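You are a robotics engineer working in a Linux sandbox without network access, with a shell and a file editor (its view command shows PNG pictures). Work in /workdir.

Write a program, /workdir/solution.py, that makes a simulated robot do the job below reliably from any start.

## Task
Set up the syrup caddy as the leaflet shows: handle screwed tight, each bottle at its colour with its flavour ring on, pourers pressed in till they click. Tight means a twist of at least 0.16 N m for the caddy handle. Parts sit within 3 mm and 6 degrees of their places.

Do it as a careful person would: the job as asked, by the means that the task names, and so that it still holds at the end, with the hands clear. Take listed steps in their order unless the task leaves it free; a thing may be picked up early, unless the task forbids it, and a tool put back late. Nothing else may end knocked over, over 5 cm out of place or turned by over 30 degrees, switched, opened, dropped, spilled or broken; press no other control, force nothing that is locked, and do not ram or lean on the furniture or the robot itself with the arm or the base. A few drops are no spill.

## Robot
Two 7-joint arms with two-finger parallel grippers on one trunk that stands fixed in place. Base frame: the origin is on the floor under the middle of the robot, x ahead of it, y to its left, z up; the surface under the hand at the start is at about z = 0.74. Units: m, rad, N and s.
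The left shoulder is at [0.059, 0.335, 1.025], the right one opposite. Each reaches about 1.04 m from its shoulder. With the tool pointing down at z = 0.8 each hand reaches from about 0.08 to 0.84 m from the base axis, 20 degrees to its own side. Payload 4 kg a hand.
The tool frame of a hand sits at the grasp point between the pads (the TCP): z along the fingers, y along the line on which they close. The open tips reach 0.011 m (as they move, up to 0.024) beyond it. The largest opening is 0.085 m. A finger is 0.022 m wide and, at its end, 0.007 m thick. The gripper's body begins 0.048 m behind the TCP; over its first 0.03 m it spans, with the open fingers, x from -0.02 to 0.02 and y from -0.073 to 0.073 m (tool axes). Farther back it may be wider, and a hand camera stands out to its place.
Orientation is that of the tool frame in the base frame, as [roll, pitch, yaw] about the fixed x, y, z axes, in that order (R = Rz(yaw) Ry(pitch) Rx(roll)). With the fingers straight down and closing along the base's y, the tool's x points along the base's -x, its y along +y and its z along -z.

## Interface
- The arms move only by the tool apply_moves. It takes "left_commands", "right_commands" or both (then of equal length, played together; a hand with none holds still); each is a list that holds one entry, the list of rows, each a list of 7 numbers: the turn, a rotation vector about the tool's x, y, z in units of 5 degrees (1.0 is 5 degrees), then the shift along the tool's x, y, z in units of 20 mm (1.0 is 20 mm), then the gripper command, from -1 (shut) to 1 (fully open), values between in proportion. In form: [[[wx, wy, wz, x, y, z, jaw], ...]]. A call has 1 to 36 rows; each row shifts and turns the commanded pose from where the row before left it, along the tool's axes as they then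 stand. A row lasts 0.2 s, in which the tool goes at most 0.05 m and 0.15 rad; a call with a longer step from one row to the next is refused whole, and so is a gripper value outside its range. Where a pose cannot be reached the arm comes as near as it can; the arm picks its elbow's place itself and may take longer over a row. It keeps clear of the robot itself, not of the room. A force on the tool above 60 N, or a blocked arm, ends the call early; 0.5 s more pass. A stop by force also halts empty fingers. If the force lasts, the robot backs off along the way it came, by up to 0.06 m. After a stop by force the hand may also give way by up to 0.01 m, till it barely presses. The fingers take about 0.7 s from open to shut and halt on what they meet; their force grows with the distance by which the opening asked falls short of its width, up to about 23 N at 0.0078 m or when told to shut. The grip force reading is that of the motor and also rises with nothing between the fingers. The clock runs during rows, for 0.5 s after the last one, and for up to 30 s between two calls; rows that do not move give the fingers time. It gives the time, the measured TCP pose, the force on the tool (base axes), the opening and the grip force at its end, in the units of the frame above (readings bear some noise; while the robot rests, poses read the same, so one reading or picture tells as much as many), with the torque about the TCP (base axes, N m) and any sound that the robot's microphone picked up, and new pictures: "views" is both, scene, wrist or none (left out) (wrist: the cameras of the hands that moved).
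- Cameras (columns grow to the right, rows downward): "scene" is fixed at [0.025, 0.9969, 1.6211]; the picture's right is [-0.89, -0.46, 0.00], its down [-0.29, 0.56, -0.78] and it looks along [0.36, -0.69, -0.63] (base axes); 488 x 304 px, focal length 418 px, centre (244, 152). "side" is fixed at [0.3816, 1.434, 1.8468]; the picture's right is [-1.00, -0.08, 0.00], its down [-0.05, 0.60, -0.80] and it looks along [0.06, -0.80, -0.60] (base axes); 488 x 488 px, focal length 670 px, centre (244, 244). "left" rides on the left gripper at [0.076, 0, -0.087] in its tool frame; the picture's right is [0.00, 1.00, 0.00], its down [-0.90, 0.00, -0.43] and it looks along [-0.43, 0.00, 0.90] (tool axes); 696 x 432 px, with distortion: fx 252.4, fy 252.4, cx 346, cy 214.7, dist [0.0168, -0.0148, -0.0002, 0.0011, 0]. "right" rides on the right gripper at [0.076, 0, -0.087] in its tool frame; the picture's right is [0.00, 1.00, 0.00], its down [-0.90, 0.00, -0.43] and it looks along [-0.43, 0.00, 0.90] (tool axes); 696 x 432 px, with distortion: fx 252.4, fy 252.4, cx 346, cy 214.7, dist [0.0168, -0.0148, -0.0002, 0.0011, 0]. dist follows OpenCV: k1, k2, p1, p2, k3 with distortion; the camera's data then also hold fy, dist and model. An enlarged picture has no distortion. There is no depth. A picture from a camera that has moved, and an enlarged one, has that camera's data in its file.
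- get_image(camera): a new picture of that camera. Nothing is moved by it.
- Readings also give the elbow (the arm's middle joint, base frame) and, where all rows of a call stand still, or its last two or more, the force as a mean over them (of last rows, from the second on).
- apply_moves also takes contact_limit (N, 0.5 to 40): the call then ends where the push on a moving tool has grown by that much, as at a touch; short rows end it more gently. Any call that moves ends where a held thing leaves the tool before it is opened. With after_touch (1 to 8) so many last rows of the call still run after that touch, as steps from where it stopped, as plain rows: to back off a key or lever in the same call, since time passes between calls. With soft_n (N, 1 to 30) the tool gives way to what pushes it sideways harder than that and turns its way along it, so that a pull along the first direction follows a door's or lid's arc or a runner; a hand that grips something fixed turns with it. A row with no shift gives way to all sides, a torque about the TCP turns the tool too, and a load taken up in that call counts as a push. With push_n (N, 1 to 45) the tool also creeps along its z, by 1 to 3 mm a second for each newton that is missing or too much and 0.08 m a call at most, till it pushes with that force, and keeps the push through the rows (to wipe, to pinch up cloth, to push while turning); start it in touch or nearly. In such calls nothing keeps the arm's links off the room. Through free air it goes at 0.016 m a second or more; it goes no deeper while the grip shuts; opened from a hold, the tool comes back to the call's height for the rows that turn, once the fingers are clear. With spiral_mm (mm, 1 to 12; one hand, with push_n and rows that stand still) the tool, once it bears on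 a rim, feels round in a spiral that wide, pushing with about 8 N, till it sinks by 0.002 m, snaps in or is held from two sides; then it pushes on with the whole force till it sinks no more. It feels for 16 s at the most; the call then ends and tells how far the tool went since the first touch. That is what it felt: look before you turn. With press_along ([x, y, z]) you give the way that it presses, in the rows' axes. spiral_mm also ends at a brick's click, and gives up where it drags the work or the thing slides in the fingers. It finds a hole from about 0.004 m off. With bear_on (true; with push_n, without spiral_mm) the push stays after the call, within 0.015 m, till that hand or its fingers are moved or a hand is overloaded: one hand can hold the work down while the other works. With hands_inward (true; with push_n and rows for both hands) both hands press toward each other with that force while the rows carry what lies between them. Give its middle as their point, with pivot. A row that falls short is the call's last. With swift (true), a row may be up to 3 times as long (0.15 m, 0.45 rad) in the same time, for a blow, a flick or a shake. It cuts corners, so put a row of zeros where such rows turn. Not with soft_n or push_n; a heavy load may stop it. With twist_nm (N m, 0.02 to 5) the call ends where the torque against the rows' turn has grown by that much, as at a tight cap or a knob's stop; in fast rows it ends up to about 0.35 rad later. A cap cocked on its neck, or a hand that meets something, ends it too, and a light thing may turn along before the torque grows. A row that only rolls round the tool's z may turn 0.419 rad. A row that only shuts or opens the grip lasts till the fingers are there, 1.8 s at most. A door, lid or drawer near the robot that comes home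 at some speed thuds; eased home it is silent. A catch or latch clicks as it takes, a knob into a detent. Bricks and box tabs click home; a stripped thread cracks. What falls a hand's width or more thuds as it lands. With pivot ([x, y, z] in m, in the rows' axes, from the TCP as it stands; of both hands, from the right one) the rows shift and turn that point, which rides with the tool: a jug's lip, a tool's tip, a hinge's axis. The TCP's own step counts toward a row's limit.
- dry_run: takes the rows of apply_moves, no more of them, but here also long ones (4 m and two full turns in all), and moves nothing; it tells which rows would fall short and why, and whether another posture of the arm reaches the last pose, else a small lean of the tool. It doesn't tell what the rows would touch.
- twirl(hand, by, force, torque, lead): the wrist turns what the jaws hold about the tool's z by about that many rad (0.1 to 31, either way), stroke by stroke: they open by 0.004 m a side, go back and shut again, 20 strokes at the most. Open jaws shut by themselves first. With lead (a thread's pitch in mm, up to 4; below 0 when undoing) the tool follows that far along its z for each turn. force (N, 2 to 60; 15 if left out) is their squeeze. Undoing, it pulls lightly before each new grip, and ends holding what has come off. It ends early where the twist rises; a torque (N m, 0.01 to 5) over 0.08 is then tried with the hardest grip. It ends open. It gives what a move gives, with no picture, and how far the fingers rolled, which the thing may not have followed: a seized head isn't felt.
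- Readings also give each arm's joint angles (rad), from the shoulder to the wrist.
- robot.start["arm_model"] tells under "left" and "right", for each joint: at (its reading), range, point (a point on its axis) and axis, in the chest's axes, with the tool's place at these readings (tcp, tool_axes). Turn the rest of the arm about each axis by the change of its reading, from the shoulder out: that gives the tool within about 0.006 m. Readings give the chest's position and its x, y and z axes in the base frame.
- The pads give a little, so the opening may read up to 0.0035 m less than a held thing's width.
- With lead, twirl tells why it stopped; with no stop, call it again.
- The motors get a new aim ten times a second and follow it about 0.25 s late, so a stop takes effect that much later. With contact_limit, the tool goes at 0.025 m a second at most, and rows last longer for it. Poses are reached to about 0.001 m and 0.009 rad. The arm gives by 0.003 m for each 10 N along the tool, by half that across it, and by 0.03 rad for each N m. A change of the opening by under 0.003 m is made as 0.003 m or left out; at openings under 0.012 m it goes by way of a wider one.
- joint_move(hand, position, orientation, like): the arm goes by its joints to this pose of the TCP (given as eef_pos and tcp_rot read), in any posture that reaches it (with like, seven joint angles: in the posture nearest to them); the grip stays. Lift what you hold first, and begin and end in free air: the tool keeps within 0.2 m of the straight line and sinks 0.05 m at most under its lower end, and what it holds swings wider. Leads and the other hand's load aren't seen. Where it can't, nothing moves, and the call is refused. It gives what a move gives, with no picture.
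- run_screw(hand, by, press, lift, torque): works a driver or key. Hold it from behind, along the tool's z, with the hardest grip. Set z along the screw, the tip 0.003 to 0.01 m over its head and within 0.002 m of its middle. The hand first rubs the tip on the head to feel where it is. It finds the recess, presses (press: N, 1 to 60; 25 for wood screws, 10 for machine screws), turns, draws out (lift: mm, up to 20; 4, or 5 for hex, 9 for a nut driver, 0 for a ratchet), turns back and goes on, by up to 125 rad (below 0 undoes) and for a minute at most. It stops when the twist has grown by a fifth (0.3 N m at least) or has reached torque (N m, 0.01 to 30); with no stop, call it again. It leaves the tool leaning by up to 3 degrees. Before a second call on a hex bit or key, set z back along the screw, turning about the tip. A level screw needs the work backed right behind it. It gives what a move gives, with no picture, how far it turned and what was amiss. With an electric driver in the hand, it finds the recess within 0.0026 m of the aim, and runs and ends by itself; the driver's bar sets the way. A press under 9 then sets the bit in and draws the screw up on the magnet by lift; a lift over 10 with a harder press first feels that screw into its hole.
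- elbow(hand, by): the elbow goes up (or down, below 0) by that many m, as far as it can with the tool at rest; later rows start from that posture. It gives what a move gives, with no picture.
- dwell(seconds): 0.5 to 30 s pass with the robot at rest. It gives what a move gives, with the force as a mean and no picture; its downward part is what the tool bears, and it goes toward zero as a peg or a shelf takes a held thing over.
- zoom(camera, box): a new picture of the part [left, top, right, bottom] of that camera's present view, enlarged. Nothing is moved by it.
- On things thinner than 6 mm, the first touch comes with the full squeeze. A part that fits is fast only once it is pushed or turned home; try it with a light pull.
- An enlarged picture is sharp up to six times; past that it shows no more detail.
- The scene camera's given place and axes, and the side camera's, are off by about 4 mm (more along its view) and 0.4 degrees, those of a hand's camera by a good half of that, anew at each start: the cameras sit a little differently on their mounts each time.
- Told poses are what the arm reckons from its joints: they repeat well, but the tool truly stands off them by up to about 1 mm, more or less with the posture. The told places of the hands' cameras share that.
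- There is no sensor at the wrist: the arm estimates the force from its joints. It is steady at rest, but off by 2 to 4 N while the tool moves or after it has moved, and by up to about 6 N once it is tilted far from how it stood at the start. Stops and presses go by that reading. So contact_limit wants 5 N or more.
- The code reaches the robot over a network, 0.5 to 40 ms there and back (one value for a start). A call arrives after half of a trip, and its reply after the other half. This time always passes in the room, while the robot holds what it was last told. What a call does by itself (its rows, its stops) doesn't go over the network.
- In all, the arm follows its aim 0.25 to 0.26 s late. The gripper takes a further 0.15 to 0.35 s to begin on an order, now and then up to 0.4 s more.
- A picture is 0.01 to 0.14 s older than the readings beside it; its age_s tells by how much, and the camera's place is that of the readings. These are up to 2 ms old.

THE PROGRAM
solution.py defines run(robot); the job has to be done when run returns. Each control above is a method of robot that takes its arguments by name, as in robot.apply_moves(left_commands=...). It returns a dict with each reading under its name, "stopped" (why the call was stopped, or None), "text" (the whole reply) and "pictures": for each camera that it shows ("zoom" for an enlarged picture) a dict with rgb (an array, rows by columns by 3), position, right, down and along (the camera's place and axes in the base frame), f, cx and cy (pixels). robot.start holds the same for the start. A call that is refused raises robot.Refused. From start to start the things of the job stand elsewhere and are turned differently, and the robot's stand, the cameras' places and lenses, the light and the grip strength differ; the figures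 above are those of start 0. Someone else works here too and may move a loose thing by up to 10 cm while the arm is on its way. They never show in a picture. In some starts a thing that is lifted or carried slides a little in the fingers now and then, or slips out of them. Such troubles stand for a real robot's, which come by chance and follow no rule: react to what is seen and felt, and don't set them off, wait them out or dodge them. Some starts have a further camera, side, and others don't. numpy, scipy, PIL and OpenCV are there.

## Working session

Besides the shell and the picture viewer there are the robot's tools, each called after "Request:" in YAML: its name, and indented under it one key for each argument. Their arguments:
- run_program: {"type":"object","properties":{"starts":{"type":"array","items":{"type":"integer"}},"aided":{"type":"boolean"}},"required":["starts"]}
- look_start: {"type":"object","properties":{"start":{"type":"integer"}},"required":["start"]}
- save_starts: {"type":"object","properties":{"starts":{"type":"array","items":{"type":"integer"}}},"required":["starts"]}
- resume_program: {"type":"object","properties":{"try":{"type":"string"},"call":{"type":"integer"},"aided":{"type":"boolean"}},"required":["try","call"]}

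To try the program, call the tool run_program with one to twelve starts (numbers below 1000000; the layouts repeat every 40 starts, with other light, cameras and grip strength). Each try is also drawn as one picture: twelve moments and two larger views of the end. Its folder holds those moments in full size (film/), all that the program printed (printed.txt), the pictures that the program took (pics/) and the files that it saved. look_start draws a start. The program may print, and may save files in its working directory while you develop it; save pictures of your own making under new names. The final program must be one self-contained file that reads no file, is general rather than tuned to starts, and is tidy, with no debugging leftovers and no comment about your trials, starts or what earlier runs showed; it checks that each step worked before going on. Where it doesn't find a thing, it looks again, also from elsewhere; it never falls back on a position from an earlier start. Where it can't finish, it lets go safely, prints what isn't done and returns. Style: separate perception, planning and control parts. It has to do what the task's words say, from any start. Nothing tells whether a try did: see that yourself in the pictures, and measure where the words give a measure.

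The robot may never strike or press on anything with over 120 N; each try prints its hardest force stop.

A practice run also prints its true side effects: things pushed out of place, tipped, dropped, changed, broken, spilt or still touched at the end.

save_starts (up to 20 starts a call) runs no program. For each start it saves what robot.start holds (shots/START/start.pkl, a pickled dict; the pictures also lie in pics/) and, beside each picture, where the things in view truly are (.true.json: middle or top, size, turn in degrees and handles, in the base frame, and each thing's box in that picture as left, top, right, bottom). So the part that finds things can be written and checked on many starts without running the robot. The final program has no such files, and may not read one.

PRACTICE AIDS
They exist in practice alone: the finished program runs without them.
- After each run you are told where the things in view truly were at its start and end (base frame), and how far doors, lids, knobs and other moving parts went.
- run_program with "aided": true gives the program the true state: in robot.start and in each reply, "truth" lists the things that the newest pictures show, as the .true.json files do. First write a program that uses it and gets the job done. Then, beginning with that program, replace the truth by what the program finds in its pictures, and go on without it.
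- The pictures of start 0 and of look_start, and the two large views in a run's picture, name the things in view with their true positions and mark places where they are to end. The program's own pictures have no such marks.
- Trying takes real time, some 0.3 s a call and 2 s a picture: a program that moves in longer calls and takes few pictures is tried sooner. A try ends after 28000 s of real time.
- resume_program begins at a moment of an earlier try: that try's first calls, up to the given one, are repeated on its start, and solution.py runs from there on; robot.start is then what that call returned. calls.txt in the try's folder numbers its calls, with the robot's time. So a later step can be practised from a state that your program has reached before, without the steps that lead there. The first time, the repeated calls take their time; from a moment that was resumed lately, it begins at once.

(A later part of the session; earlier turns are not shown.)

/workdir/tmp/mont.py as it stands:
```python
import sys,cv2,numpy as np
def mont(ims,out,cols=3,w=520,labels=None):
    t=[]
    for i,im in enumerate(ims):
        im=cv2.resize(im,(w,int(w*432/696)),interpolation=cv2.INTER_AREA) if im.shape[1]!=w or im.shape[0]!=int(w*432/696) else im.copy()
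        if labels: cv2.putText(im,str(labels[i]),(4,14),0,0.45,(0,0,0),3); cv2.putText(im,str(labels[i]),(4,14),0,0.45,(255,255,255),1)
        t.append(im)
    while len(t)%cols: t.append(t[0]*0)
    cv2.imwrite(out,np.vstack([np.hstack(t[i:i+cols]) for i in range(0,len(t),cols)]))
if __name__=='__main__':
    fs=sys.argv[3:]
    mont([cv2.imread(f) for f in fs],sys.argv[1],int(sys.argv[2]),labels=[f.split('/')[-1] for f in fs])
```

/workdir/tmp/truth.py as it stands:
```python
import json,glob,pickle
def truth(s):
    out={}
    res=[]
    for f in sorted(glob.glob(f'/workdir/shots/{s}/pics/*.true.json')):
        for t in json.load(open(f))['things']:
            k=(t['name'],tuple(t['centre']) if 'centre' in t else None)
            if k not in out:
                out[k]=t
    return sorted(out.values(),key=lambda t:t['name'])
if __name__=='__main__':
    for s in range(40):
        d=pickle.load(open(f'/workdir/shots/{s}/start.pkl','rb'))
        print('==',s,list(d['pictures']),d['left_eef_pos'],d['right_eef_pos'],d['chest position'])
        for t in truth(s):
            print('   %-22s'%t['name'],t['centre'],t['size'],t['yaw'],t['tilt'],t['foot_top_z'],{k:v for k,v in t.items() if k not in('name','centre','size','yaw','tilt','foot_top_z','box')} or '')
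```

```bash
cd /workdir; cat src/30_arm.py src/40_hand.py src/41_scout.py; cat dev/trace.py dev/build.sh
```

```text
# ======================================================================================
# Planning
# ======================================================================================

class Arm:
    """Kinematics of one arm, built from the robot's own description of it."""

    def __init__(self, model, chest):
        self.limits = np.array(model["range"])
        self.at = np.array(model["at"])
        self.points = place(chest, np.array(model["point"]))
        self.axes = unit(np.array(model["axis"])) @ chest[:3, :3].T
        self.tool = chest @ frame(model["tcp"], np.array(model["tool_axes"]).T)
        tool, points, axes = (part[0] for part in self.forward(np.zeros((1, 7))))
        self.signs = np.sign(axes[:, 1] + axes[:, 2])
        self.shoulder = np.r_[points[0, :2], points[1, 2]]
        self.lengths = np.diff([points[1, 2], points[3, 2], points[5, 2], tool[2, 3]])
        self.stretched_axes = tool[:3, :3]

    def forward(self, joints):
        """Tool poses, joint points and joint axes for a batch of postures."""
        moved = np.broadcast_to(np.eye(4), (len(joints), 4, 4))
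        points, axes = [], []
        for point, axis, angle in zip(self.points, self.axes, (joints - self.at).T):
            points.append(place(moved, point))
            axes.append(moved[:, :3, :3] @ axis)
            spin = about(axis, angle)
            moved = moved @ frame(point - spin @ point, spin)
        return moved @ self.tool, np.stack(points, 1), np.stack(axes, 1)

    def follow(self, joints, poses, steps=3):
        """The postures nearest to the given ones that reach the poses, and the miss in m."""
        for _ in range(steps):
            tool, points, axes = self.forward(joints)
            twist = turn_vector(poses[:, :3, :3] @ np.swapaxes(tool[:, :3, :3], 1, 2))
            error = np.c_[poses[:, :3, 3] - tool[:, :3, 3], twist]
            jacobian = np.concatenate([np.cross(axes, tool[:, None, :3, 3] - points), axes], 2)
            normal = np.swapaxes(jacobian, 1, 2) @ jacobian + 1e-4 * np.eye(6)
            joints = joints + np.clip(jacobian @ np.linalg.solve(normal, error[..., None]), -0.4, 0.4)[..., 0]
        return joints, np.linalg.norm(poses[:, :3, 3] - self.forward(joints)[0][:, :3, 3], axis=1)

    def solve(self, poses, swivel, flipped):
        """Postures with the elbow swung out of its highest place and the wrist either way."""
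        upper, lower, hand = self.lengths
        line = poses[:, :3, 3] - hand * poses[:, :3, 2] - self.shoulder
        span = np.clip(np.linalg.norm(line, axis=1, keepdims=True), 0.2, upper + lower - 1e-3)
        line = unit(line)
        up = unit(Z - line * line[:, 2:])
        along = (upper**2 - lower**2 + span**2) / (2 * span)
        out = np.cos(swivel)[:, None] * up + np.sin(swivel)[:, None] * np.cross(line, up)
        elbow = along * line + np.sqrt(upper**2 - along**2) * out
        angles, axes = [], np.eye(3)
        for link in (unit(elbow), unit(span * line - elbow), poses[:, :3, 2]):
            local = (link[:, None] @ axes)[:, 0]
            angles += [heading_of(local), np.arccos(np.clip(local[:, 2], -1, 1))]
            axes = axes @ about(Z, angles[-2]) @ about(Y, angles[-1])
        rest = np.swapaxes(axes, 1, 2) @ poses[:, :3, :3] @ self.stretched_axes.T
        joints = np.stack(angles + [heading_of(rest[:, :, 0])], 1)
        back = np.abs(joints[:, 0]) > rad(115)
        joints[back] = joints[back] * [1, -1, 1, 1, 1, 1, 1] + [np.pi, 0, np.pi, 0, 0, 0, 0]
        joints[flipped] = joints[flipped] * [1, 1, 1, 1, 1, -1, 1] + [0, 0, 0, 0, np.pi, 0, np.pi]
        return self.follow(wrapped(joints * self.signs), poses)

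    def room(self, joints):
        """How far the postures stay from the nearest joint limit."""
        return np.minimum(joints - self.limits[:, 0], self.limits[:, 1] - joints).min(-1)

    def links(self, joints):
        """Balls that cover the upper arm and the forearm."""
        points = self.forward(joints)[1]
        steps = np.linspace(0, 1, 8)[:, None]
        centres = [points[:, i, None] + steps * (points[:, i + 2, None] - points[:, i, None]) for i in (1, 3)]
        return balls_at(np.concatenate(centres, 1)[:, 2:], 0.062)

    def solid(self, joints):
        """The whole arm as an obstacle to the other one."""
        tool, points, _ = (part[0] for part in self.forward(joints[None]))
        line = [self.shoulder - 0.3 * Z, points[1], points[3], points[5], tool[:3, 3]]
        return Solid.union([rod(a, b, 0.07, "room") for a, b in zip(line, line[1:])])


# ======================================================================================
# Control
# ======================================================================================

SIDES = ("left", "right")
FULL_OPENING = 0.085
TOUCH, PRESS = 7, 26
WIDE_BOX = [128, 0, 568, 273]
PADS_BOX = [176, 218, 516, 429]


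class Trouble(Exception):
    """A step did not go as planned."""


class Refusal(Trouble):
    """The robot would not take a call."""


class Missing(Trouble):
    """A part is nowhere to be seen."""


@dataclass
class Load:
    """A part in the fingers, and its pose in the tool frame."""

    name: str
    model: Model
    grip: Grip
    in_hand: np.ndarray


class Hand:
    """One arm with its gripper and its camera, as the robot's controls offer them."""

    def __init__(self, robot, readings, side):
        self.robot, self.readings, self.side = robot, readings, side
        self.opening, self.load, self.clicks = FULL_OPENING, None, 0
        picture = robot.start["pictures"][side]
        self.gains, self.mount = [white_balance(picture["rgb"])], np.eye(4)
        self.lens = picture["f"], np.array([picture["cx"], picture["cy"]]), np.array(picture["rgb"].shape[1::-1])
        self.camera = inverse(self.pose) @ View(picture, np.ones(3)).pose

    @property
    def pose(self):
        axes = Rotation.from_euler("xyz", self.readings[f"{self.side}_tcp_rot"]).as_matrix()
        return frame(self.readings[f"{self.side}_eef_pos"], axes)

    @property
    def joints(self):
        return np.array(self.readings[f"{self.side}_joint angles"])

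    @property
    def width(self):
        return self.readings[f"{self.side}_grip_width"]

    @property
    def shape(self):
        if self.load:
            return laden_hand(self.load.grip.width, self.load.model, self.load.in_hand)
        return empty_hand(round(self.width, 3))

    def _call(self, control, **arguments):
        try:
            reply = getattr(self.robot, control)(**arguments)
        except self.robot.Refused as refusal:
            raise Refusal(f"{control} was refused: {refusal}") from None
        self.readings.update(reply)
        self.clicks += bool(re.search(r"heard:.*(snap|click)", reply["text"]))
        return reply

    def _play(self, rows, **options):
        jaw = float(np.clip(2 * self.opening / FULL_OPENING - 1, -1, 1))
        commands = [[[float(value) for value in row] + [jaw] for row in rows]]
        return self._call("apply_moves", **{f"{self.side}_commands": commands}, **options)

    def _rows(self, target, step, swing):
        start = self.pose
        spin, shift = turn_vector(start[:3, :3].T @ target[:3, :3]), target[:3, 3] - start[:3, 3]
        count = int(np.clip(np.ceil(max(np.linalg.norm(shift) / step, np.linalg.norm(spin) / swing)), 1, 36))
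        return [np.r_[spin / count / rad(5), shift / count / 0.02 @ start[:3, :3] @ turn(spin * i / count)]
                for i in range(count)]

    def travel(self, pose, joints):
        reply = self._call("joint_move", hand=self.side, position=pose[:3, 3].tolist(), like=joints.tolist(),
                           orientation=Rotation.from_matrix(pose[:3, :3]).as_euler("xyz").tolist())
        if reply["stopped"] or gap(self.pose, pose)[0] > 0.01:
            raise Trouble(f"the arm did not arrive: {reply['stopped']}")

    def push(self, target, step, limit=None):
        """Go straight toward a pose until the force has grown by the limit."""
        return self._play(self._rows(target, step, 0.1), **({"contact_limit": limit} if limit else {}))

    def slide(self, target, step=0.02, limit=None, tolerance=0.002):
        """Go straight to a pose, or else back again; with a load it is the load's foot that counts."""
        start, point, stops = self.pose, self.load.in_hand[:3, 3] if self.load else np.zeros(3), 0
        for moves in range(5):
            miss = place(target, point) - place(self.pose, point)
            distance, turned = np.linalg.norm(miss), gap(self.pose, target)[1] < 0.015
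            if distance < tolerance and turned or stops == 2 or moves == 4:
                break
            aim = shifted(self.pose, 0.7 * miss) if moves and distance < 0.003 and turned else target
            stops += bool(self.push(aim, step, limit)["stopped"])
        if distance > tolerance + 0.002:
            self.push(start, step, 2 * TOUCH)
            raise Trouble("the hand was held up on its way")

    def set_opening(self, opening):
        self.opening = opening
        self._play([np.zeros(6)])
        if opening and abs(self.width - opening) > 0.004:
            self._play([np.zeros(6)] * 3)

    def feel_for_hole(self, force):
        """Bear down and feel round in a spiral till the held part sinks in."""
        return self._play([np.zeros(6)] * 5, push_n=force, spiral_mm=4, press_along=(-self.pose[2, :3]).tolist())

    def run_down(self, torque):
        return self._call("twirl", hand=self.side, by=30, force=15, torque=torque, lead=1.0)

    def twist(self, torque):
        """Roll on about the tool's axis, bearing down; true if that ended where the torque had grown by so much."""
        return "torque" in (self._play([0.3 * np.eye(6)[2]] * 30, push_n=15, twist_nm=torque)["stopped"] or "")

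    def picture(self, box):
        return self._call("zoom", camera=self.side, box=[int(edge) for edge in box])["pictures"]["zoom"]

    def view_of(self, picture):
        """A view from a picture that was taken in the hand's present pose."""
        fingers = Solid.union(gripper_blocks(self.width)).at(self.pose)
        return View(picture, np.median(self.gains, axis=0), self.mount, fingers)

    def wide_view(self):
        """A view of the table; the first few, which cover all of it, set the colour balance."""
        picture = self.picture(WIDE_BOX)
        if len(self.gains) < 5:
            self.gains.append(white_balance(picture["rgb"]))
        return self.view_of(picture)

    def close_view(self, points, margin):
        """An enlarged view that holds the points and a margin about them."""
        focal, centre, size = self.lens
        local = place(inverse(self.pose @ self.camera), points)
        depth = np.maximum(local[:, 2:], 0.03)
        pixels, border = centre + focal * local[:, :2] / depth, focal * margin / depth
        low, high = np.clip((pixels - border).min(0), 0, size), np.clip((pixels + border).max(0), 0, size)
        half = size / 2 * np.clip(((high - low) / size).max(), 1 / 6, 0.98)
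        middle = np.clip((low + high) / 2, half, size - half)
        return self.view_of(self.picture(np.r_[middle - half, middle + half]))

    def calibrate(self):
        """Find how the camera sits on the hand from a picture of the open pads."""
        self.set_opening(FULL_OPENING)
        self.mount = np.eye(4)
        self.mount = camera_mount(self.view_of(self.picture(PADS_BOX)), self.pose)


class Mover:
    """Moves the arms about the scene on planned ways, one at a time."""

    def __init__(self, hands, planner):
        self.hands, self.planner = hands, planner

    def other(self, hand):
        return next(other for other in self.hands.values() if other is not hand)

    def space(self, hand):
        other = self.other(hand)
        return self.planner.space(hand.side, other=self.planner.arms[other.side].solid(other.joints))

    def is_at(self, hand, joints):
        tools = self.planner.arms[hand.side].forward(np.array([hand.joints, joints]))[0]
        return np.abs(hand.joints - joints).max() < 0.4 and np.less(gap(*tools), (0.004, 0.02)).all()

    def is_parked(self, hand):
        return self.is_at(hand, self.planner.homes[hand.side])

    def withdraw(self, hand):
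        """Come out from among the things into free air."""
        way = self.space(hand).corridor(hand.pose, hand.joints, hand.shape)
        hand.slide(way[0] if way else shifted(hand.pose, 0.05 * Z))

    def _travel(self, hand, joints, pose=None, splits=2):
        """One straight joint move; where the robot refuses it, it is made in halves."""
        pose = self.planner.arms[hand.side].forward(joints[None])[0][0] if pose is None else pose
        try:
            hand.travel(pose, joints)
        except Refusal:
            if not splits:
                raise
            self._travel(hand, (hand.joints + joints) / 2, None, splits - 1)
            self._travel(hand, joints, pose, splits - 1)

    def _route(self, hand, joints, pose=None):
        if self.is_at(hand, joints):
            return
        self.withdraw(hand)
        upright = hand.load.in_hand if hand.load and hand.load.model.kind == "bottle" else None
        route = self.space(hand).route(hand.joints, joints, hand.shape, self.planner.homes[hand.side], upright)
        if route is None:
            raise Trouble("no free way was found for the arm")
        for posture in route[:-1]:
            self._travel(hand, posture)
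        self._travel(hand, joints, pose)

    def park(self, hand):
        self._route(hand, self.planner.homes[hand.side])

    def go(self, hand, pose, joints):
        self.park(self.other(hand))
        self._route(hand, joints, pose)


LIKELY, GLIMPSED, SEEN, SURE = 0.2, 0.33, 0.42, 0.62
SURVEY = [(-0.05, 0.10, 10, 15), (0.12, 0.16, 25, 28), (0.12, 0.32, -20, 28), (-0.05, 0.32, -30, 18)]
NEAR_EDGE_SURVEY = [(-0.2, 0.42, -40, 15), (-0.2, 0.12, 0, 12)]
WORK_AREA, WHOLE_TABLE = (0.4, 0.52), (0.4, 0.65)


class Scout:
    """Takes the hands' cameras to where they are needed, and keeps the scene up to date."""

    def __init__(self, hands, scene, planner, mover):
        self.hands, self.scene, self.planner, self.mover = hands, scene, planner, mover
        self.surveys = 0

    def _aim(self, point, distance, bearing, tilt, sides=SIDES, **options):
        """Bring a free hand's camera to bear on a point; the hand that is out already is preferred."""
        free = {side: (hand.joints, round(hand.width, 3), 0.8 * self.mover.is_parked(hand))
                for side, hand in self.hands.items() if not hand.load and side in sides}
        for scale in (1.0, 1.25, 1.5):
            found = self.planner.viewpoint(point, scale * distance, rad(bearing), rad(tilt), free, **options)
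            if found:
                self.mover.go(self.hands[found[0]], *found[1:])
                return self.hands[found[0]]
        raise Trouble("no viewpoint was found")

    def _survey(self):
        """Wide views of the whole table; each survey looks from somewhat other ways."""
        views, swing = [], (0, 30, -30)[self.surveys % 3]
        for side, sign in zip(SIDES, (1, -1)):
            for x, y, bearing, tilt in SURVEY + NEAR_EDGE_SURVEY * (self.surveys > 0):
                point = self.scene.origin + (x, sign * y, 0.03)
                with contextlib.suppress(Trouble):
                    views.append(self._aim(point, 0.38, sign * (bearing + swing), tilt, [side]).wide_view())
        self.surveys += 1
        self._check_fixtures(views)
        return views

    def _find_caddy(self, start_views):
        views = start_views
        for x, y in ((0.55, 0.15), (0.55, -0.15), (0.65, 0.0), (0.45, 0.0)):
            caddy = find_fixture(CADDY, views[-2:], (0.58, 0.03), (0.2, 0.3), 0.008)
            if caddy.match > SEEN:
                return caddy
            views = views + [self._aim(np.array([x, y, TABLE_Z]), 0.42, 0, 15).wide_view()]
        raise Trouble("the caddy was not found")

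    def _check_fixtures(self, views):
        """Find again those of the large things that the views show to be gone from their places."""
        for name, thing in list(self.scene.things.items()):
            near = [view for view in views if view.sees_past_hand(place(thing.pose, thing.model.skin)).mean() > 0.6]
            if name not in PARTS and near:
                found = followed(thing, near, self.scene.around(name))
                if found.match < SURE:
                    heading = heading_of(thing.pose[:3, 0])
                    found = best_of([found, find_fixture(thing.model, near, thing.middle, 0.12, 0.008, heading)])
                if found.match > SEEN:
                    self.scene.update(name, found)

    def _leads(self, name, views, centre, reach, wanted=1):
        """The likely poses of a part, best first."""
        model = POURER_BODY if PARTS[name] is POURER else PARTS[name]
        points = self.scene.search_points(name, centre, reach)
        return [Thing(PARTS[name], lead.pose, lead.match)
                for lead in find_parts(model, views, points, self.scene.around(name), wanted)
                if lead.match > LIKELY and not self.scene.is_another(name, lead)]

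    def take_stock(self, start_views):
        """Find everything on the table, and have a closer look at what is not plain."""
        self.scene.furnish(self._find_caddy(start_views))
        views = self._survey()
        for name, (model, offset) in FIXTURES.items():
            self.scene.things[name] = find_fixture(model, views, self.scene.origin + offset, (0.08, 0.1), 0.01)
        self.scene.flavours = label_order(self.scene.things["caddy"], views)
        views += start_views
        for name in PARTS:
            if name not in self.scene.things:
                alike = [other for other in PARTS if PARTS[other] is PARTS[name]]
                self.scene.things.update(zip(alike, self._leads(name, views, self.scene.origin, WORK_AREA, len(alike))))
        for name in sorted(PARTS, key=lambda name: (PARTS[name].kind != "bottle", PARTS[name] is POURER)):
            if name not in self.scene.things or self.scene.things[name].match < SURE:
                with contextlib.suppress(Trouble):
                    self.locate(name, views)

    def _close_look(self, name, lead):
        """Fit a part to close views from two sides, in doubt from three."""
        views, around = [], self.scene.around(name)
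        found = Thing(POURER_BODY if lead.model is POURER else lead.model, lead.pose)
        for bearing in (35, -35, 0):
            points = place(found.pose, lead.model.hull)
            hand = self._aim(points.mean(0), 0.21 + lead.model.radius / 2, bearing, 36, ignore=name,
                             apart_from=[view.eye for view in views])
            views.append(hand.close_view(points, 0.03))
            if len(views) > 1:
                found = refound(found, views, around)
                if not LIKELY < found.match < SURE:
                    break
        if found.match < SEEN:
            return found
        found = levelled(found, self.scene.level_under(found.middle), views, around)
        return with_spout(found, views, around) if lead.model is POURER else found

    def _follow_up(self, name, leads):
        """Look closely at one lead after the other, till the part is found."""
        for lead in leads[:3]:
            self.scene.suspect = lead
            try:
                found = self._close_look(name, lead)
            finally:
                self.scene.suspect = None
            if found.match > SEEN and not self.scene.is_another(name, found):
                self.scene.update(name, found)
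                return True
        return False

    def look_round(self, point):
        views = [self._aim(point, 0.36, bearing, 22).wide_view() for bearing in (-40, 40)]
        self._check_fixtures(views)
        return views

    def look_at_caddy(self):
        return self.look_round(self.scene.things["caddy"].middle)

    def _search(self, name, views, mounted):
        """Lists of leads to a part: where it was, then near there, then all over the table."""
        known = self.scene.things
        if name in known:
            yield [known[name]]
            if self.scene.on_caddy(name):
                self.look_at_caddy()
                yield [known[name]]
        if mounted:
            return
        if views:
            yield self._leads(name, views, self.scene.origin, WORK_AREA)
        if name in known:
            spot = np.r_[known[name].middle[:2], TABLE_Z + 0.03]
            yield self._leads(name, self.look_round(spot), spot, 0.17)
        for _ in range(2):
            yield self._leads(name, self._survey(), self.scene.origin, WHOLE_TABLE)

    def locate(self, name, views=None, mounted=False):
        """A part as a close look shows it; one that is mounted fast is only looked for on the caddy."""
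        if not any(self._follow_up(name, leads) for leads in self._search(name, views, mounted)):
            raise Missing(f"the {name} was not found")
        return self.scene.things[name]


# ---------------------------------------------------------------- development tracing
import time as _time, pickle as _pickle, traceback as _tb, os as _os
np.set_printoptions(precision=4, suppress=True, linewidth=220)
_LOG = open('log.txt', 'w'); _S = dict(t=0.0, n=0, truth=[], depth=0, views=[], review=0, troubles=0, wall=_time.time(), where={}, cpu=_time.process_time())
def log(*a): print('%6.1f #%-3d' % (_S['t'], _S['n']), ' ' * _S['depth'], *a, file=_LOG, flush=True)
_H = {'handle': 0.08, 'bottle': 0.058, 'ring': 0.0075, 'pourer': 0.036}
def _tname(m):
    return {'handle': 'caddy handle', 'bottle': m.tone + ' syrup bottle', 'ring': m.tone + ' flavour ring', 'pourer': 'pourer', 'caddy': 'syrup caddy'}.get(m.kind)
def desc(th):
    if th is None: return 'None'
    m = th.model; c = place(th.pose, np.array([0, 0, _H[m.kind]]) if m.kind in _H else np.array([-0.007, 0, 0.022]) * (m.kind == 'caddy'))
    s = '%s/%s m%.2f %s t%.0f h%.0f' % (m.kind, m.tone[:3], th.match, c.round(4), np.degrees(tilt_of(th.pose)), np.degrees(heading_of(th.pose[:3, 0] if tilt_of(th.pose) < 0.2 else th.pose[:3, 2])))
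    tt = [t for t in _S['truth'] if t['name'] == _tname(m)]
    if tt:
        t = min(tt, key=lambda t: np.linalg.norm(c - t['centre'])); s += ' ERR%s t%d y%d' % (((c - t['centre']) * 1e3).round(1), t['tilt'], t['yaw'] + 90)
    return s
class _Abort(Exception): pass
MAX_T, MAX_TROUBLES = 2600, 12
def _moves(rep):
    for t in rep['truth']:
        if t['name'] in ('pourer', 'thumb nut'): continue
        c = np.array(t['centre']); old = _S['where'].get(t['name']); _S['where'][t['name']] = c
        held = any(np.linalg.norm(c - rep[h + '_eef_pos']) < 0.12 for h in SIDES if h + '_eef_pos' in rep)
        if old is not None and np.linalg.norm(c - old) > 0.008 and not held and (c[2] < 0.815 or abs(c[2] - old[2]) < 0.004): log('MOVED', t['name'], old, '->', c, 'tilt', t['tilt'])
class _Proxy:
    def __init__(s, r): s.r, s.start, s.Refused = r, r.start, r.Refused
    def __getattr__(s, k):
        def f(**kw):
            try: rep = getattr(s.r, k)(**kw)
            except s.r.Refused as e: log('REFUSED', k, kw if k != 'apply_moves' else '', e); raise
            _S['n'] += 1; _S['t'] = rep.get('time', _S['t'])
            if rep.get('truth'): _S['truth'] = rep['truth']; _moves(rep)
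            if _S['t'] > MAX_T or _S['troubles'] > MAX_TROUBLES: raise _Abort()
            if k not in ('zoom', 'get_image'):
                h = kw.get('hand') or ('left' if 'left_commands' in kw else 'right')
                extra = [l for l in rep['text'].split('\n') if not l.startswith(('left_', 'right_', 'time:', 'chest', 'left joints', 'right joints', 'stops so far', 'hardest'))]
                opts = {a: b for a, b in kw.items() if a in ('contact_limit', 'push_n', 'spiral_mm', 'twist_nm', 'torque')}
                if extra or opts or VERBOSE:
                    log('.', k[:5], h[0], opts or '', np.array(rep[h + '_eef_pos']), 'F', rep[h + '_contact_force'], 'Tz', rep[h + '_torque'][2], 'w', rep[h + '_grip_width'], rep[h + '_grip_force'], ' | '.join(e.split('; the commanded')[0].replace('the force on the tool changed by as much as was asked', 'touch') for e in extra))
                if k == 'joint_move' and np.abs(np.array(rep[h + '_joint angles']) - kw['like']).max() > 0.3: log('POSTURE', np.array(rep[h + '_joint angles']) - kw['like'])
            return rep
        return f
VERBOSE = False
def _wrap(owner, name, before=None, after=None):
    g = globals() if owner is None else None
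    f = g[name] if g else getattr(owner, name)
    def w(*a, **k):
        t = _time.process_time(); _S['review'] = name == '_review' or _S['review'] and name != '_advance'
        if before: log('>', name, before(*a, **k)); _S['depth'] += 1
        try: r = f(*a, **k)
        except Trouble as e:
            if not getattr(e, 'told', 0): log('!! TROUBLE in', name, e); e.told = 1; _S['troubles'] += 1
            raise
        finally: _S['depth'] -= bool(before)
        if after:
            o = after(r, *a, **k)
            if o is not None: log('=', name, o, '(%.1fs)' % (_time.process_time() - t) if _time.process_time() - t > 1 else '')
        return r
    if g: g[name] = w
    else: setattr(owner, name, w)
def _visit(v):
    if not v: return 'NONE'
    return '%s h%.3f at %s lean %.0f cam%+.1f out %s' % (v.side, v.grip.height, v.pose[:3, 3].round(3), 180 - np.degrees(tilt_of(v.pose)), v.pose[2, 0], (v.outer[:3, 3] - v.pose[:3, 3]).round(3))
def _keep(tag, views, things, around=None):
    """Save the views with their fits for offline work."""
    _os.makedirs('fits', exist_ok=True); rec = dict(tag=tag, truth=_S['truth'], around=around and around.fields, things=[(t.model.kind, t.model.tone, t.pose, t.match) for t in things], views=[v._rec for v in views])
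    _pickle.dump(rec, open('fits/%03d_%s.pkl' % (_S['n'], tag), 'wb'))
_vinit = View.__init__
def _vi(self, picture, gain, mount=np.eye(4), hand=None):
    _vinit(self, picture, gain, mount, hand)
    p = {k: v for k, v in picture.items() if k != 'rgb'}; p['jpg'] = cv2.imencode('.jpg', picture['rgb'], [1, 96])[1]
    self._rec = (p, gain, mount, hand and hand.fields)
View.__init__ = _vi
_wrap(Job, '_advance', lambda s, k, f: '=================== %s %s' % (k, f))
_wrap(Job, '_screw_tight', lambda *a: ''); _wrap(Job, '_shows_seated', None, lambda r, *a: str(r)); _wrap(Job, '_finish_pourer', lambda s, n, f: '%s %.1f' % (n, np.degrees(spout_error(s.scene.things[n], f())))); _wrap(Job, 'make_safe', lambda s: '')
_wrap(Scout, 'take_stock', lambda *a: '', lambda r, s, v: '\n    '.join([str(s.scene.flavours)] + [n + ' ' + desc(t) for n, t in s.scene.things.items()]))
_wrap(Scout, '_survey', lambda s: '', lambda r, s: (_keep('survey', r, []), len(r))[1]); _wrap(Scout, 'look_round', lambda s, p: p)
_wrap(Scout, '_leads', None, lambda r, s, n, *a: n + ' ' + ' ; '.join('%.2f %s t%.0f' % (t.match, t.middle.round(3), np.degrees(tilt_of(t.pose))) for t in r))
_wrap(Scout, '_close_look', None, lambda r, s, n, l: n + ' ' + desc(r))
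_wrap(None, 'followed', None, lambda r, t, v, a: (_keep('followed', v, [t, r], a), desc(r) + ' d%s' % ((r.middle - t.middle) * 1e3).round(1))[1] if len(v) == 1 or _S['review'] or t.model.kind == 'caddy' else None)
_wrap(None, 'refound', None, lambda r, t, v, a: (_keep('refound', v, [t, r], a), desc(r) if r.match < SURE else None)[1])
_wrap(None, 'fit_held', None, lambda r, m, i, tool, v, a: (_keep('held', [v], [Thing(m, tool @ i), Thing(m, tool @ r[0], r[1]), Thing(CADDY, tool)], a), desc(Thing(m, tool @ r[0], r[1])) + ' d%s %.1fdeg' % (((r[0] - i)[:3, 3] * 1e3).round(1), np.degrees(gap(i, r[0])[1])))[1])
_wrap(Planner, 'transfer', None, lambda r, s, n, k: (_visit(r[0]) + ' -> %s %s' % ('caddy' if r[1].depth else 'TABLE', r[1].pose[:3, 3].round(3))) if r else 'NONE')
_wrap(Planner, 'placing', None, lambda r, *a: _visit(r)); _wrap(Planner, 'twisting', None, lambda r, *a: _visit(r[0]) + ' by %.0f' % np.degrees(r[1]) if r else 'NONE')
_wrap(Space, 'route', None, lambda r, *a: 'NONE' if r is None else None if len(r) == 1 else '%d legs' % len(r))
_wrap(Handler, 'pick', lambda s, n, v: n); _wrap(Handler, 'put', lambda s, h, f: ''); _wrap(Handler, 'set_down', lambda s, h: ''); _wrap(Handler, '_lower', None, lambda r, *a: '%.1f mm' % (r * 1e3)); _wrap(Job, '_review', lambda s: '', lambda r, s: 'done %d' % len(s.done))
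_wrap(Hand, 'travel'); _wrap(Hand, 'slide'); _wrap(Hand, 'calibrate', None, lambda r, s: (s.mount[:3, 3] * 1e3).round(1))
_run = run
def run(robot):
    log('START', _time.strftime('%H:%M:%S'))
    try: _run(_Proxy(robot))
    except _Abort: log('ABORT'); print('ABORT')
    except Exception: log(_tb.format_exc()); raise
    finally: import resource; log('END MB %.0f cpu %.0f wall %.0f' % (resource.getrusage(0).ru_maxrss / 1024, _time.process_time() - _S['cpu'], _time.time() - _S['wall']))
#!/bin/sh
cd /workdir
if [ "$1" = final ]; then cat src/*.py > solution.py; else cat src/*.py dev/trace.py $1 > solution.py; fi
python3 -m pyflakes solution.py 2>/dev/null; python3 -m py_compile solution.py && wc -l solution.py
```

```bash
cd /workdir; ls runs | tail -14; grep -v "^ *[0-9.]* #[0-9]* *\. " runs/027_start30/log.txt | cut -c1-200 | sed -n 1,50p; grep -n "TROUBLE\|NONE" runs/027_start30/log.txt | cut -c1-180 | head -40; cat dev/pv.py
```

```text
025_start6
026_start6
027_start21
027_start22
027_start24
027_start27
027_start29
027_start30
027_start31
027_start32
027_start33
027_start34
027_start35
027_start36
   0.0 #0    START 06:39:23
   1.3 #2    = calibrate [-1.8  0.3  0.4] 
   2.3 #4    = calibrate [-0.8 -1.1  3.6] 
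   2.3 #4    > take_stock 
   2.3 #4     > _survey 
  32.3 #22     = followed caddy/lab m0.93 [0.58   0.0497 0.7616] t0 h0 d[ 0.6 -0.9 -0.2] 
  32.3 #22    = _survey 8 
  32.3 #22    = _leads handle 0.74 [0.6   0.331 0.895] t0 ; 0.36 [ 0.55  -0.061  0.759] t83 ; 0.32 [0.552 0.034 0.762] t84 ; 0.24 [0.605 0.161 0.759] t87 (3.7s)
  32.3 #22    = _leads grape ring 0.90 [ 0.526 -0.202  0.759] t2 ; 0.53 [0.549 0.144 0.758] t102 ; 0.37 [0.688 0.144 0.762] t90 ; 0.25 [0.699 0.121 0.752] t172 (2.2s)
  32.3 #22    = _leads mint ring 0.88 [ 0.593 -0.347  0.747] t1 ; 0.57 [0.549 0.086 0.756] t79 ; 0.44 [0.577 0.399 0.756] t156 (2.1s)
  32.3 #22    = _leads lemon ring 0.95 [ 0.603 -0.137  0.759] t1 ; 0.59 [0.548 0.009 0.761] t78 ; 0.37 [0.672 0.392 0.761] t6 (2.0s)
  32.3 #22    = _leads cherry ring 0.95 [ 0.539 -0.272  0.759] t3 ; 0.54 [0.404 0.264 0.76 ] t91 ; 0.39 [ 0.549 -0.046  0.761] t94 (2.1s)
  32.3 #22    = _leads grape bottle 0.84 [0.686 0.14  0.788] t0 ; 0.28 [ 0.525 -0.2    0.799] t3 ; 0.26 [0.695 0.13  0.763] t92 ; 0.23 [0.879 0.092 0.798] t0 (3.2s)
  32.3 #22    = _leads mint bottle 0.84 [0.576 0.399 0.8  ] t0 ; 0.31 [0.873 0.079 0.799] t92 ; 0.30 [ 0.594 -0.345  0.786] t1 ; 0.26 [ 0.852 -0.05   0.798] t90 (3.4s)
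  32.3 #22    = _leads lemon bottle 0.81 [0.665 0.39  0.799] t0 ; 0.28 [ 0.604 -0.137  0.8  ] t0 ; 0.27 [0.56  0.011 0.765] t102 ; 0.21 [0.84  0.058 0.798] t91 (3.5s)
  32.3 #22    = _leads cherry bottle 0.77 [0.419 0.261 0.762] t90 ; 0.33 [ 0.538 -0.27   0.8  ] t4 ; 0.30 [ 0.85  -0.128  0.8  ] t87 ; 0.20 [0.831 0.032 0.797] t86 (3.4s)
  32.3 #22    = _leads pourer 1 0.85 [ 0.68  -0.191  0.774] t1 ; 0.83 [ 0.645 -0.349  0.762] t1 ; 0.77 [ 0.639 -0.067  0.755] t115 ; 0.65 [ 0.762 -0.255  0.763] t1 ; 0.29 [ 0.523 -0.205  0.765] t7 (4.
  32.3 #22   = take_stock ['grape', 'mint', 'lemon', 'cherry']
    caddy caddy/lab m0.93 [0.58   0.0497 0.7616] t0 h0
    bottle board board/woo m0.88 [0.5996 0.3316 0.7396] t0 h-7
    pourer board board/woo m0.79 [ 0.625  -0.2189  0.7396] t0 h0
    leaflet leaflet/whi m0.96 [0.8203 0.0447 0.7401] t0 h0
    handle handle/bro m0.74 [0.5995 0.331  0.832 ] t0 h0 ERR[-0.5 -1.   1. ] t0 y-7
    grape ring ring/gra m0.90 [ 0.5264 -0.2019  0.7593] t2 h0 ERR[0.4 0.1 1.3] t0 y183
    mint ring ring/min m0.88 [ 0.5933 -0.3472  0.7471] t1 h1 ERR[ 0.3 -0.2  0.1] t0 y3
    lemon ring ring/lem m0.95 [ 0.6028 -0.1371  0.7592] t1 h0 ERR[-0.2 -0.1  1.2] t0 y0
    cherry ring ring/che m0.95 [ 0.5394 -0.2724  0.7588] t3 h-55 ERR[ 0.4 -0.4  0.8] t0 y61
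    grape bottle bottle/gra m0.84 [0.6864 0.1396 0.7992] t0 h8 ERR[-0.6 -0.4  1.2] t0 y-86
    mint bottle bottle/min m0.84 [0.5764 0.3988 0.8105] t0 h0 ERR[-0.6 -1.2  1.5] t0 y208
    lemon bottle bottle/lem m0.81 [0.6651 0.3896 0.8094] t0 h1 ERR[ 0.1 -1.4  0.4] t0 y-7
    cherry bottle bottle/che m0.77 [0.4083 0.2627 0.762 ] t90 h172 ERR[-1.7 -0.3 -0. ] t90 y-9
    pourer 1 pourer/bla m0.85 [ 0.6798 -0.1915  0.7881] t1 h-0 ERR[-0.2 -0.5  0.1] t0 y0
    pourer 2 pourer/bla m0.83 [ 0.6451 -0.349   0.776 ] t1 h-2 ERR[ 0.1  0.  -0. ] t0 y-89
    pourer 3 pourer/bla m0.77 [ 0.6403 -0.0543  0.7488] t115 h86 ERR[-0.7 -1.3 -1.2] t114 y80
    pourer 4 pourer/bla m0.65 [ 0.7614 -0.2548  0.7771] t1 h-1 ERR[-0.6  0.2  1.1] t0 y-78 (33.6s)
  32.3 #22   > _advance =================== handle None
  79.5 #27    = _close_look handle handle/bro m0.79 [0.601  0.3323 0.8311] t0 h1 ERR[1.  0.3 0.1] t0 y-7 
  79.5 #27    = transfer left h0.143 at [0.601 0.332 0.906] lean 0 cam-0.0 out [0.   0.   0.05] -> caddy [0.587 0.05  0.76 ] 
  79.5 #27    > pick handle
  92.7 #31     = followed handle/bro m0.68 [0.5996 0.3326 0.8311] t1 h1 ERR[-0.4  0.6  0.1] t0 y-7 d[-1.5 -0.4 -0. ] 
  98.9 #36     = fit_held handle/bro m0.75 [0.5999 0.3316 0.8735] t0 h1 ERR[-0.1 -0.4  0.5] t0 y-7 d[ 2.5 -0.3 -0.5] 0.9deg 
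  98.9 #36    > put 
  98.9 #36     = placing left h0.143 at [0.587 0.049 0.914] lean 0 cam-0.0 out [0.    0.    0.054] 
  98.9 #36     = route 2 legs 
 102.2 #39     = fit_held handle/bro m0.69 [0.5869 0.0491 0.8931] t0 h-50 ERR[-0.1  0.1  1.1] t0 y-58 d[-0.4 -0.5 -0.2] 0.2deg 
 102.2 #40     = followed caddy/lab m0.96 [0.5792 0.0503 0.7619] t0 h0 ERR[-0.8  0.3 -0.1] t0 y0 d[-0.9  0.7  0.2] 
 104.5 #42     = fit_held handle/bro m0.74 [0.587  0.0505 0.8663] t0 h-50 ERR[ 0.  -0.5  1.3] t0 y-58 d[ 0.2 -0.2 -0.1] 0.1deg 
 104.5 #43     = followed caddy/lab m0.95 [0.5794 0.0502 0.7619] t0 h0 ERR[-0.6  0.2 -0.1] t0 y0 d[ 0.2 -0.2  0.1] 
 110.4 #46     = _lower 4.9 mm 
 112.6 #48   > _advance =================== handle None
144: 504.1 #165   = transfer NONE 
359:1015.6 #437   = transfer NONE 
360:1015.6 #437   = transfer NONE 
361:1015.6 #437   !! TROUBLE in _advance no grasp was found for the pourer 3
373:1041.2 #451   = transfer NONE 
374:1041.2 #451   = transfer NONE 
375:1041.2 #451   !! TROUBLE in _advance no grasp was found for the pourer 3
382:1052.3 #456   = transfer NONE 
383:1052.3 #456   = transfer NONE 
384:1052.3 #456   !! TROUBLE in _advance no grasp was found for the pourer 3
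391:1063.3 #461   = transfer NONE 
392:1063.3 #461   = transfer NONE 
393:1063.3 #461   !! TROUBLE in _advance no grasp was found for the pourer 3
406:1100.4 #476   = transfer NONE 
407:1100.4 #476   = transfer NONE 
408:1100.4 #476   !! TROUBLE in _advance no grasp was found for the pourer 3
420:1134.4 #490   = transfer NONE 
421:1134.4 #490   = transfer NONE (1.0s)
422:1134.4 #490   !! TROUBLE in _advance no grasp was found for the pourer 3
471:1332.1 #582   = transfer NONE 
472:1332.1 #582   = transfer NONE 
473:1332.1 #582   !! TROUBLE in _advance no grasp was found for the pourer 3
480:1343.6 #587   = transfer NONE 
481:1343.6 #587   = transfer NONE 
482:1343.6 #587   !! TROUBLE in _advance no grasp was found for the pourer 3
489:1355.5 #592   = transfer NONE 
490:1355.5 #592   = transfer NONE 
491:1355.5 #592   !! TROUBLE in _advance no grasp was found for the pourer 3
505:1393.0 #608   = transfer NONE 
506:1393.0 #608   = transfer NONE 
507:1393.0 #608   !! TROUBLE in _advance no grasp was found for the pourer 3
514:1403.0 #613   = transfer NONE 
515:1403.0 #613   = transfer NONE 
516:1403.0 #613   !! TROUBLE in _advance no grasp was found for the pourer 3
531:1443.4 #631   = route NONE 
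532:1443.4 #631   !! TROUBLE in _close_look no free way was found for the arm
561:1472.2 #648   = transfer NONE 
562:1472.2 #648   = transfer NONE 
563:1472.2 #648   !! TROUBLE in _advance no grasp was found for the pourer 3
import glob,pickle,sys,time
sys.path.insert(0,'/workdir/tmp')
for _f in sorted(glob.glob('/workdir/src/*.py')): exec(compile(open(_f).read(),_f,'exec'))
from mont import mont
from truth import truth
np.set_printoptions(precision=4,suppress=True,linewidth=200)
STARTS=[42,48,49,51,53,58,64,68,69,72,73,74]
def recs(s): return pickle.load(open(f'/workdir/runs/012_start{s}/recs.pkl','rb'))
def tcp(r,h=None):
    h=h or r['hand']; return frame(r['state'][h+'_eef_pos'],Rotation.from_euler('xyz',r['state'][h+'_tcp_rot']).as_matrix())
def draw(view,things,around=None,img=None,k=1):
    if img is None:
        img=cv2.cvtColor(np.clip(view.colour*(255/FULL_SCALE),0,255).astype(np.uint8),cv2.COLOR_RGB2BGR)
        if k!=1: img=cv2.resize(img,None,fx=k,fy=k,interpolation=cv2.INTER_CUBIC)
    for m,T in things:
        p=Probes(m,T,view,around)
        if not len(p.points): continue
        _,px,n=p.normals(T)
        for q,nn,s,l,w in zip(px,n,p.sign,p.roles,p.weight):
            c=(0,0,255) if l==2 else (255,0,255) if l else (0,255,0) if s else (255,255,0) if w>0.5 else (255,120,0)
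            cv2.circle(img,tuple((((q+0.5)*k-0.5)*8).round().astype(int).tolist()),8,c,-1,cv2.LINE_AA,3)
    return img
def setup(R):
    gain={h:np.median([white_balance(r['rgb']) for r in R if r['hand']==h and r['name'] in('start','survey')],0) for h in('left','right')}
    mount={r['hand']:camera_mount(View(r,gain[r['hand']]),tcp(r)) for r in R if r['name']=='fingers'}
    return lambda r:View(r,gain[r['hand']],mount[r['hand']],Solid.union(gripper_blocks(r['state'][r['hand']+'_grip_width'])).at(tcp(r)))
def tru(R):
    out={}
    for r in R:
        for t in r['truth'] or []: out.setdefault((t['name'],tuple(np.round(t['centre'],2))),t)
    return list(out.values())

MODELS={('handle','brown'):HANDLE,('pourer','black'):POURER,('caddy','label'):CADDY,('pads','black'):CADDY,('leaflet','white'):LEAFLET,('board','wood'):POURER_BOARD,**{('bottle',f):BOTTLES[f] for f in FLAVOURS},**{('ring',f):RINGS[f] for f in FLAVOURS}}
def load(f):
    r=pickle.load(open(f,'rb')); V=[]
    for p,gain,mount,hand in r['views']:
        p=dict(p); p['rgb']=cv2.imdecode(p['jpg'],1); V.append(View(p,gain,mount,hand and Solid(*hand)))
    return V,[Thing(MODELS[k,t],p,m) for k,t,p,m in r['things']],r['around'] and Solid(*r['around']),r['truth']

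def held(f):
    V,T,A,tr=load(f); v=V[0]; tool=T[2].pose
    w=2*abs(place(inverse(tool),v.hand.centres[1])[1])-0.007
    if T[0].model is POURER and 0.002<0.0296-w<0.008: v=v.widened(tool,0.0296,w)
    return v,T,A,tr,w

import re as _re, os as _os
_MOUNTS=pickle.load(open('/workdir/tmp/mounts.pkl','rb')); _load=load
def load(f):
    run=f.split('runs/')[1].split('/')[0]
    if run+'l' not in _MOUNTS: return _load(f)
    old=[np.array(x.split(),float) for x in _re.findall(r'calibrate \[(.*?)\]',open(f'/workdir/runs/{run}/log.txt').read())]
    r=pickle.load(open(f,'rb')); V=[]
    for p,gain,mount,hand in r['views']:
        k=np.argmin([np.linalg.norm(mount[:3,3]*1e3-o) for o in old])
        p=dict(p); p['rgb']=cv2.imdecode(p['jpg'],1); V.append(View(p,gain,_MOUNTS[run+'lr'[k]],hand and Solid(*hand)))
    return V,[Thing(MODELS[k,t],p,m) for k,t,p,m in r['things']],r['around'] and Solid(*r['around']),r['truth']
```

Request:
look_start:
  start: 30

```text
time: 0.0
left_eef_pos: [0.443, 0.1232, 1.0567]
left_tcp_rot: [3.141, 0.0, -3.14]
left_contact_force: [0.0, 0.0, 0.0]
left_torque: [0.0, 0.0, 0.0]
left_grip_width: 0.0851
left_grip_force: 0.1
left_joint angles: [0.019, 0.387, -0.702, 1.438, 0.25, 1.407, 2.416]
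left_elbow: [0.215, 0.3341, 1.416]
right_eef_pos: [0.4872, -0.2397, 1.019]
right_tcp_rot: [3.142, 0.0, -3.142]
right_contact_force: [0.0, 0.0, 0.0]
right_torque: [0.0, 0.0, 0.0]
right_grip_width: 0.0851
right_grip_force: 0.1
right_joint angles: [-0.456, 0.536, -1.066, 1.52, 0.475, 1.367, 2.494]
right_elbow: [0.245, -0.4302, 1.3891]
chest position: [-0.0, -0.0, 1.0248]
chest axes: [[1.0, 0.0004, 0.0], [-0.0004, 1.0, 0.0], [0.0, 0.0, 1.0]]
pictures: runs/028_start30/pics/000_scene.png, runs/028_start30/pics/000_right.png, runs/028_start30/pics/000_left.png, runs/028_start30/pics/000_side.png
```

View /workdir/runs/028_start30/pics/000_side.png

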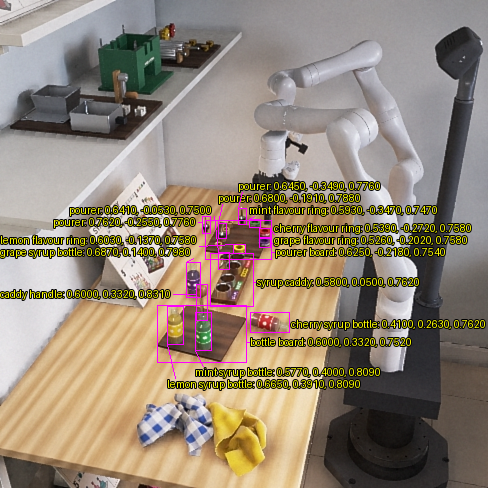

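```bash
cd /workdir; ls shots | head -50 | tr '\n' ' '; cat tmp/truth.py; ls tmp dev
```

```text
0 1 10 11 12 13 14 15 16 17 18 19 2 20 21 22 23 24 25 26 27 28 29 3 30 31 32 33 34 35 36 37 38 39 4 5 6 7 8 9 import json,glob,pickle
def truth(s):
    out={}
    res=[]
    for f in sorted(glob.glob(f'/workdir/shots/{s}/pics/*.true.json')):
        for t in json.load(open(f))['things']:
            k=(t['name'],tuple(t['centre']) if 'centre' in t else None)
            if k not in out:
                out[k]=t
    return sorted(out.values(),key=lambda t:t['name'])
if __name__=='__main__':
    for s in range(40):
        d=pickle.load(open(f'/workdir/shots/{s}/start.pkl','rb'))
        print('==',s,list(d['pictures']),d['left_eef_pos'],d['right_eef_pos'],d['chest position'])
        for t in truth(s):
            print('   %-22s'%t['name'],t['centre'],t['size'],t['yaw'],t['tilt'],t['foot_top_z'],{k:v for k,v in t.items() if k not in('name','centre','size','yaw','tilt','foot_top_z','box')} or '')
dev:
aid.py
build.sh
exp1.py
exp2.py
exp3.py
flip.py
lib0.py
lib1.py
pv.py
trace.py

tmp:
a.png
a.txt
b.png
b.txt
col.py
cols.pkl
dims.py
e30.py
e31.py
e32.py
e33.py
e34.py
e35.py
e36.py
exp_ring.py
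extra.py
fix.pkl
h1.py
held_a.pkl
held_b.pkl
kin.py
m.png
m0.png
m1.png
m2.png
m3.png
mb.png
meas.py
meas2.py
mon.txt
mont.py
mounts.pkl
mp.png
o1.txt
o2.txt
p.txt
pads.pkl
parts.pkl
recm.py
rect.py
resp.py
room.py
s0.png
s0b.png
show.py
show2.py
solution_020.py
spouts.pkl
src_013
src_018b
src_019b
src_020
src_027
stat.py
sub.py
t1.py
t10.py
t11.py
t12.py
t13.py
t14.py
t15.py
t16.py
t17.py
t18.py
t19.py
t2.py
t20.py
t21.py
t22.py
t23.py
t24.py
t25.py
t26.py
t3.py
t30.py
t31.py
t32.py
t33.py
t34.py
t35.py
t36.py
t37.py
t38.py
t39.py
t4.py
t40.py
t41.py
t5.py
t6.py
t7.py
t8.py
t9.py
truth.py
truth.txt
```

```bash
cd /workdir; grep -l "Planner(" tmp/*.py | head; f=$(grep -l "Planner(" tmp/t*.py tmp/e*.py | tail -1); echo $f; cat $f | head -70; python3 -c "
import sys; sys.path.insert(0,'tmp')
from truth import truth
for t in truth(30): print(t['name'],t['centre'],t['yaw'],t['tilt'],{k:v for k,v in t.items() if k not in('name','centre','yaw','tilt','box')})
"
```

```text
tmp/solution_020.py
tmp/t9.py
tmp/t9.py
exec(open('/workdir/dev/pv.py').read())
FIX=pickle.load(open('tmp/fix.pkl','rb')); P=pickle.load(open('tmp/parts.pkl','rb'))
st=pickle.load(open('/workdir/shots/17/start.pkl','rb')); ch=frame(st['chest position'],np.array(st['chest axes']).T)
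def vs(v): return 'NONE' if not v else '%s lean %.0f cam%+.1f out %s'%(v.side[0],180-np.degrees(tilt_of(v.pose)),v.pose[2,0],(v.outer[:3,3]-v.pose[:3,3]).round(2))
for s in map(int,sys.argv[1:]):
    sc=Scene(); sc.furnish(Thing(CADDY,FIX[s][0]))
    for (n,(m,_)),p in zip(FIXTURES.items(),FIX[s][1:]): sc.things[n]=Thing(m,p)
    k=0
    for n,p in P[s]:
        if n=='pourer': k+=1; n='pourer %d'%k
        else: n=n.replace('caddy ','').replace('syrup ','').replace('flavour ','')
        sc.things[n]=Thing(PARTS[n],p)
    pl=Planner({h:Arm(st['arm_model'][h],ch) for h in SIDES},sc); print(s,sc.origin,pl.homes)
    order=[FLAVOURS[c] for c in (1,2,0,3)]
    for kind,i in [('handle',0)]+[(k,i) for k in('bottle','ring','pourer') for i in range(4)]:
        f=order[i]; n='handle' if kind=='handle' else 'pourer %d'%(i+1) if kind=='pourer' else f+' '+kind
        for _ in range(3):
            th=sc.things[n]; t=time.time(); so=sc.socket(kind,f); plan=pl.transfer(n,[so])
            for lying in (True,) if kind in('handle','pourer') else (False,True):
                plan=plan or pl.transfer(n,pl.free_spots(n,th.middle,lying))
            if not plan: print(n,'NO PLAN',th.middle,np.degrees(tilt_of(th.pose)),'%.1fs'%(time.time()-t)); sc.things[n]=Thing(th.model,so.pose); break
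            v,so=plan; t1=time.time()-t
            r0=pl.space(v.side).route(pl.homes[v.side],v.joints,v.grip.open_shape,pl.homes[v.side])
            del sc.things[n]; ld=Load(n,th.model,v.grip,inverse(v.pose)@th.pose); v2=pl.placing(v.side,ld,so,v.joints)
            sh=laden_hand(v.grip.width,th.model,ld.in_hand); sp=pl.space(v.side); inner=shifted(v.pose,v.rise*Z)
            c=sp.corridor(inner,pl.arms[v.side].follow(v.joints[None],inner[None])[0][0],sh)
            r=v2 and sp.route(c[1],v2.joints,sh,pl.homes[v.side],ld.in_hand if kind=='bottle' else None)
            new=Thing(th.model,v2.pose@ld.in_hand if v2 else so.pose); sc.things[n]=new
            o='%-13s t%.0f %s -> %s %s legs %s %s %.1f %.1fs'%(n,np.degrees(tilt_of(th.pose)),vs(v),so.host or so.pose[:3,3].round(2),vs(v2),r0 is not None and len(r0),r is not None and len(r),t1,time.time()-t)
            if kind in('pourer','handle') and so.host:
                a=-heading_of(new.pose[:3,0])*(kind=='pourer')
                if abs(a)>0.05 or kind=='handle': t=time.time(); tw=pl.twisting(n,a); o+=' twist %.0f: %s %.1fs'%(np.degrees(a),tw and (vs(tw[0]),round(np.degrees(tw[1]))),time.time()-t)
            print(o)
            if so.host: break
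bottle board [0.6, 0.332, 0.752] -97.0 0 {'size': [0.21, 0.2, 0.025], 'foot_top_z': [0.74, 0.765]}
caddy handle [0.6, 0.332, 0.831] -97.0 0 {'size': [0.032, 0.032, 0.16], 'foot_top_z': [0.751, 0.911]}
cherry flavour ring [0.539, -0.272, 0.758] -29.0 0 {'size': [0.041, 0.041, 0.015], 'foot_top_z': [0.751, 0.766]}
cherry syrup bottle [0.41, 0.263, 0.762] -99.0 90 {'size': [0.044, 0.044, 0.116], 'foot_top_z': [0.732, 0.792]}
grape flavour ring [0.526, -0.202, 0.758] 93.0 0 {'size': [0.041, 0.041, 0.015], 'foot_top_z': [0.751, 0.766]}
grape syrup bottle [0.687, 0.14, 0.798] -176.0 0 {'size': [0.044, 0.044, 0.116], 'foot_top_z': [0.74, 0.856]}
lemon flavour ring [0.603, -0.137, 0.758] -90.0 0 {'size': [0.041, 0.041, 0.015], 'foot_top_z': [0.751, 0.766]}
lemon syrup bottle [0.665, 0.391, 0.809] -97.0 0 {'size': [0.044, 0.044, 0.116], 'foot_top_z': [0.751, 0.867]}
mint flavour ring [0.593, -0.347, 0.747] -87.0 0 {'size': [0.041, 0.041, 0.015], 'foot_top_z': [0.74, 0.755]}
mint syrup bottle [0.577, 0.4, 0.809] 118.0 0 {'size': [0.044, 0.044, 0.116], 'foot_top_z': [0.751, 0.867]}
pourer [0.641, -0.053, 0.75] -10.0 114 {'size': [0.03, 0.03, 0.072], 'foot_top_z': [0.719, 0.781]}
pourer [0.68, -0.191, 0.788] -90.0 0 {'size': [0.03, 0.03, 0.072], 'foot_top_z': [0.752, 0.824]}
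pourer [0.762, -0.255, 0.776] -168.0 0 {'size': [0.03, 0.03, 0.072], 'foot_top_z': [0.74, 0.812]}
pourer [0.645, -0.349, 0.776] -179.0 0 {'size': [0.03, 0.03, 0.072], 'foot_top_z': [0.74, 0.812]}
pourer board [0.625, -0.218, 0.754] -90.0 0 {'size': [0.21, 0.2, 0.029], 'foot_top_z': [0.74, 0.769]}
syrup caddy [0.58, 0.05, 0.762] -90.0 0 {'size': [0.252, 0.086, 0.044], 'foot_top_z': [0.74, 0.784]}
```

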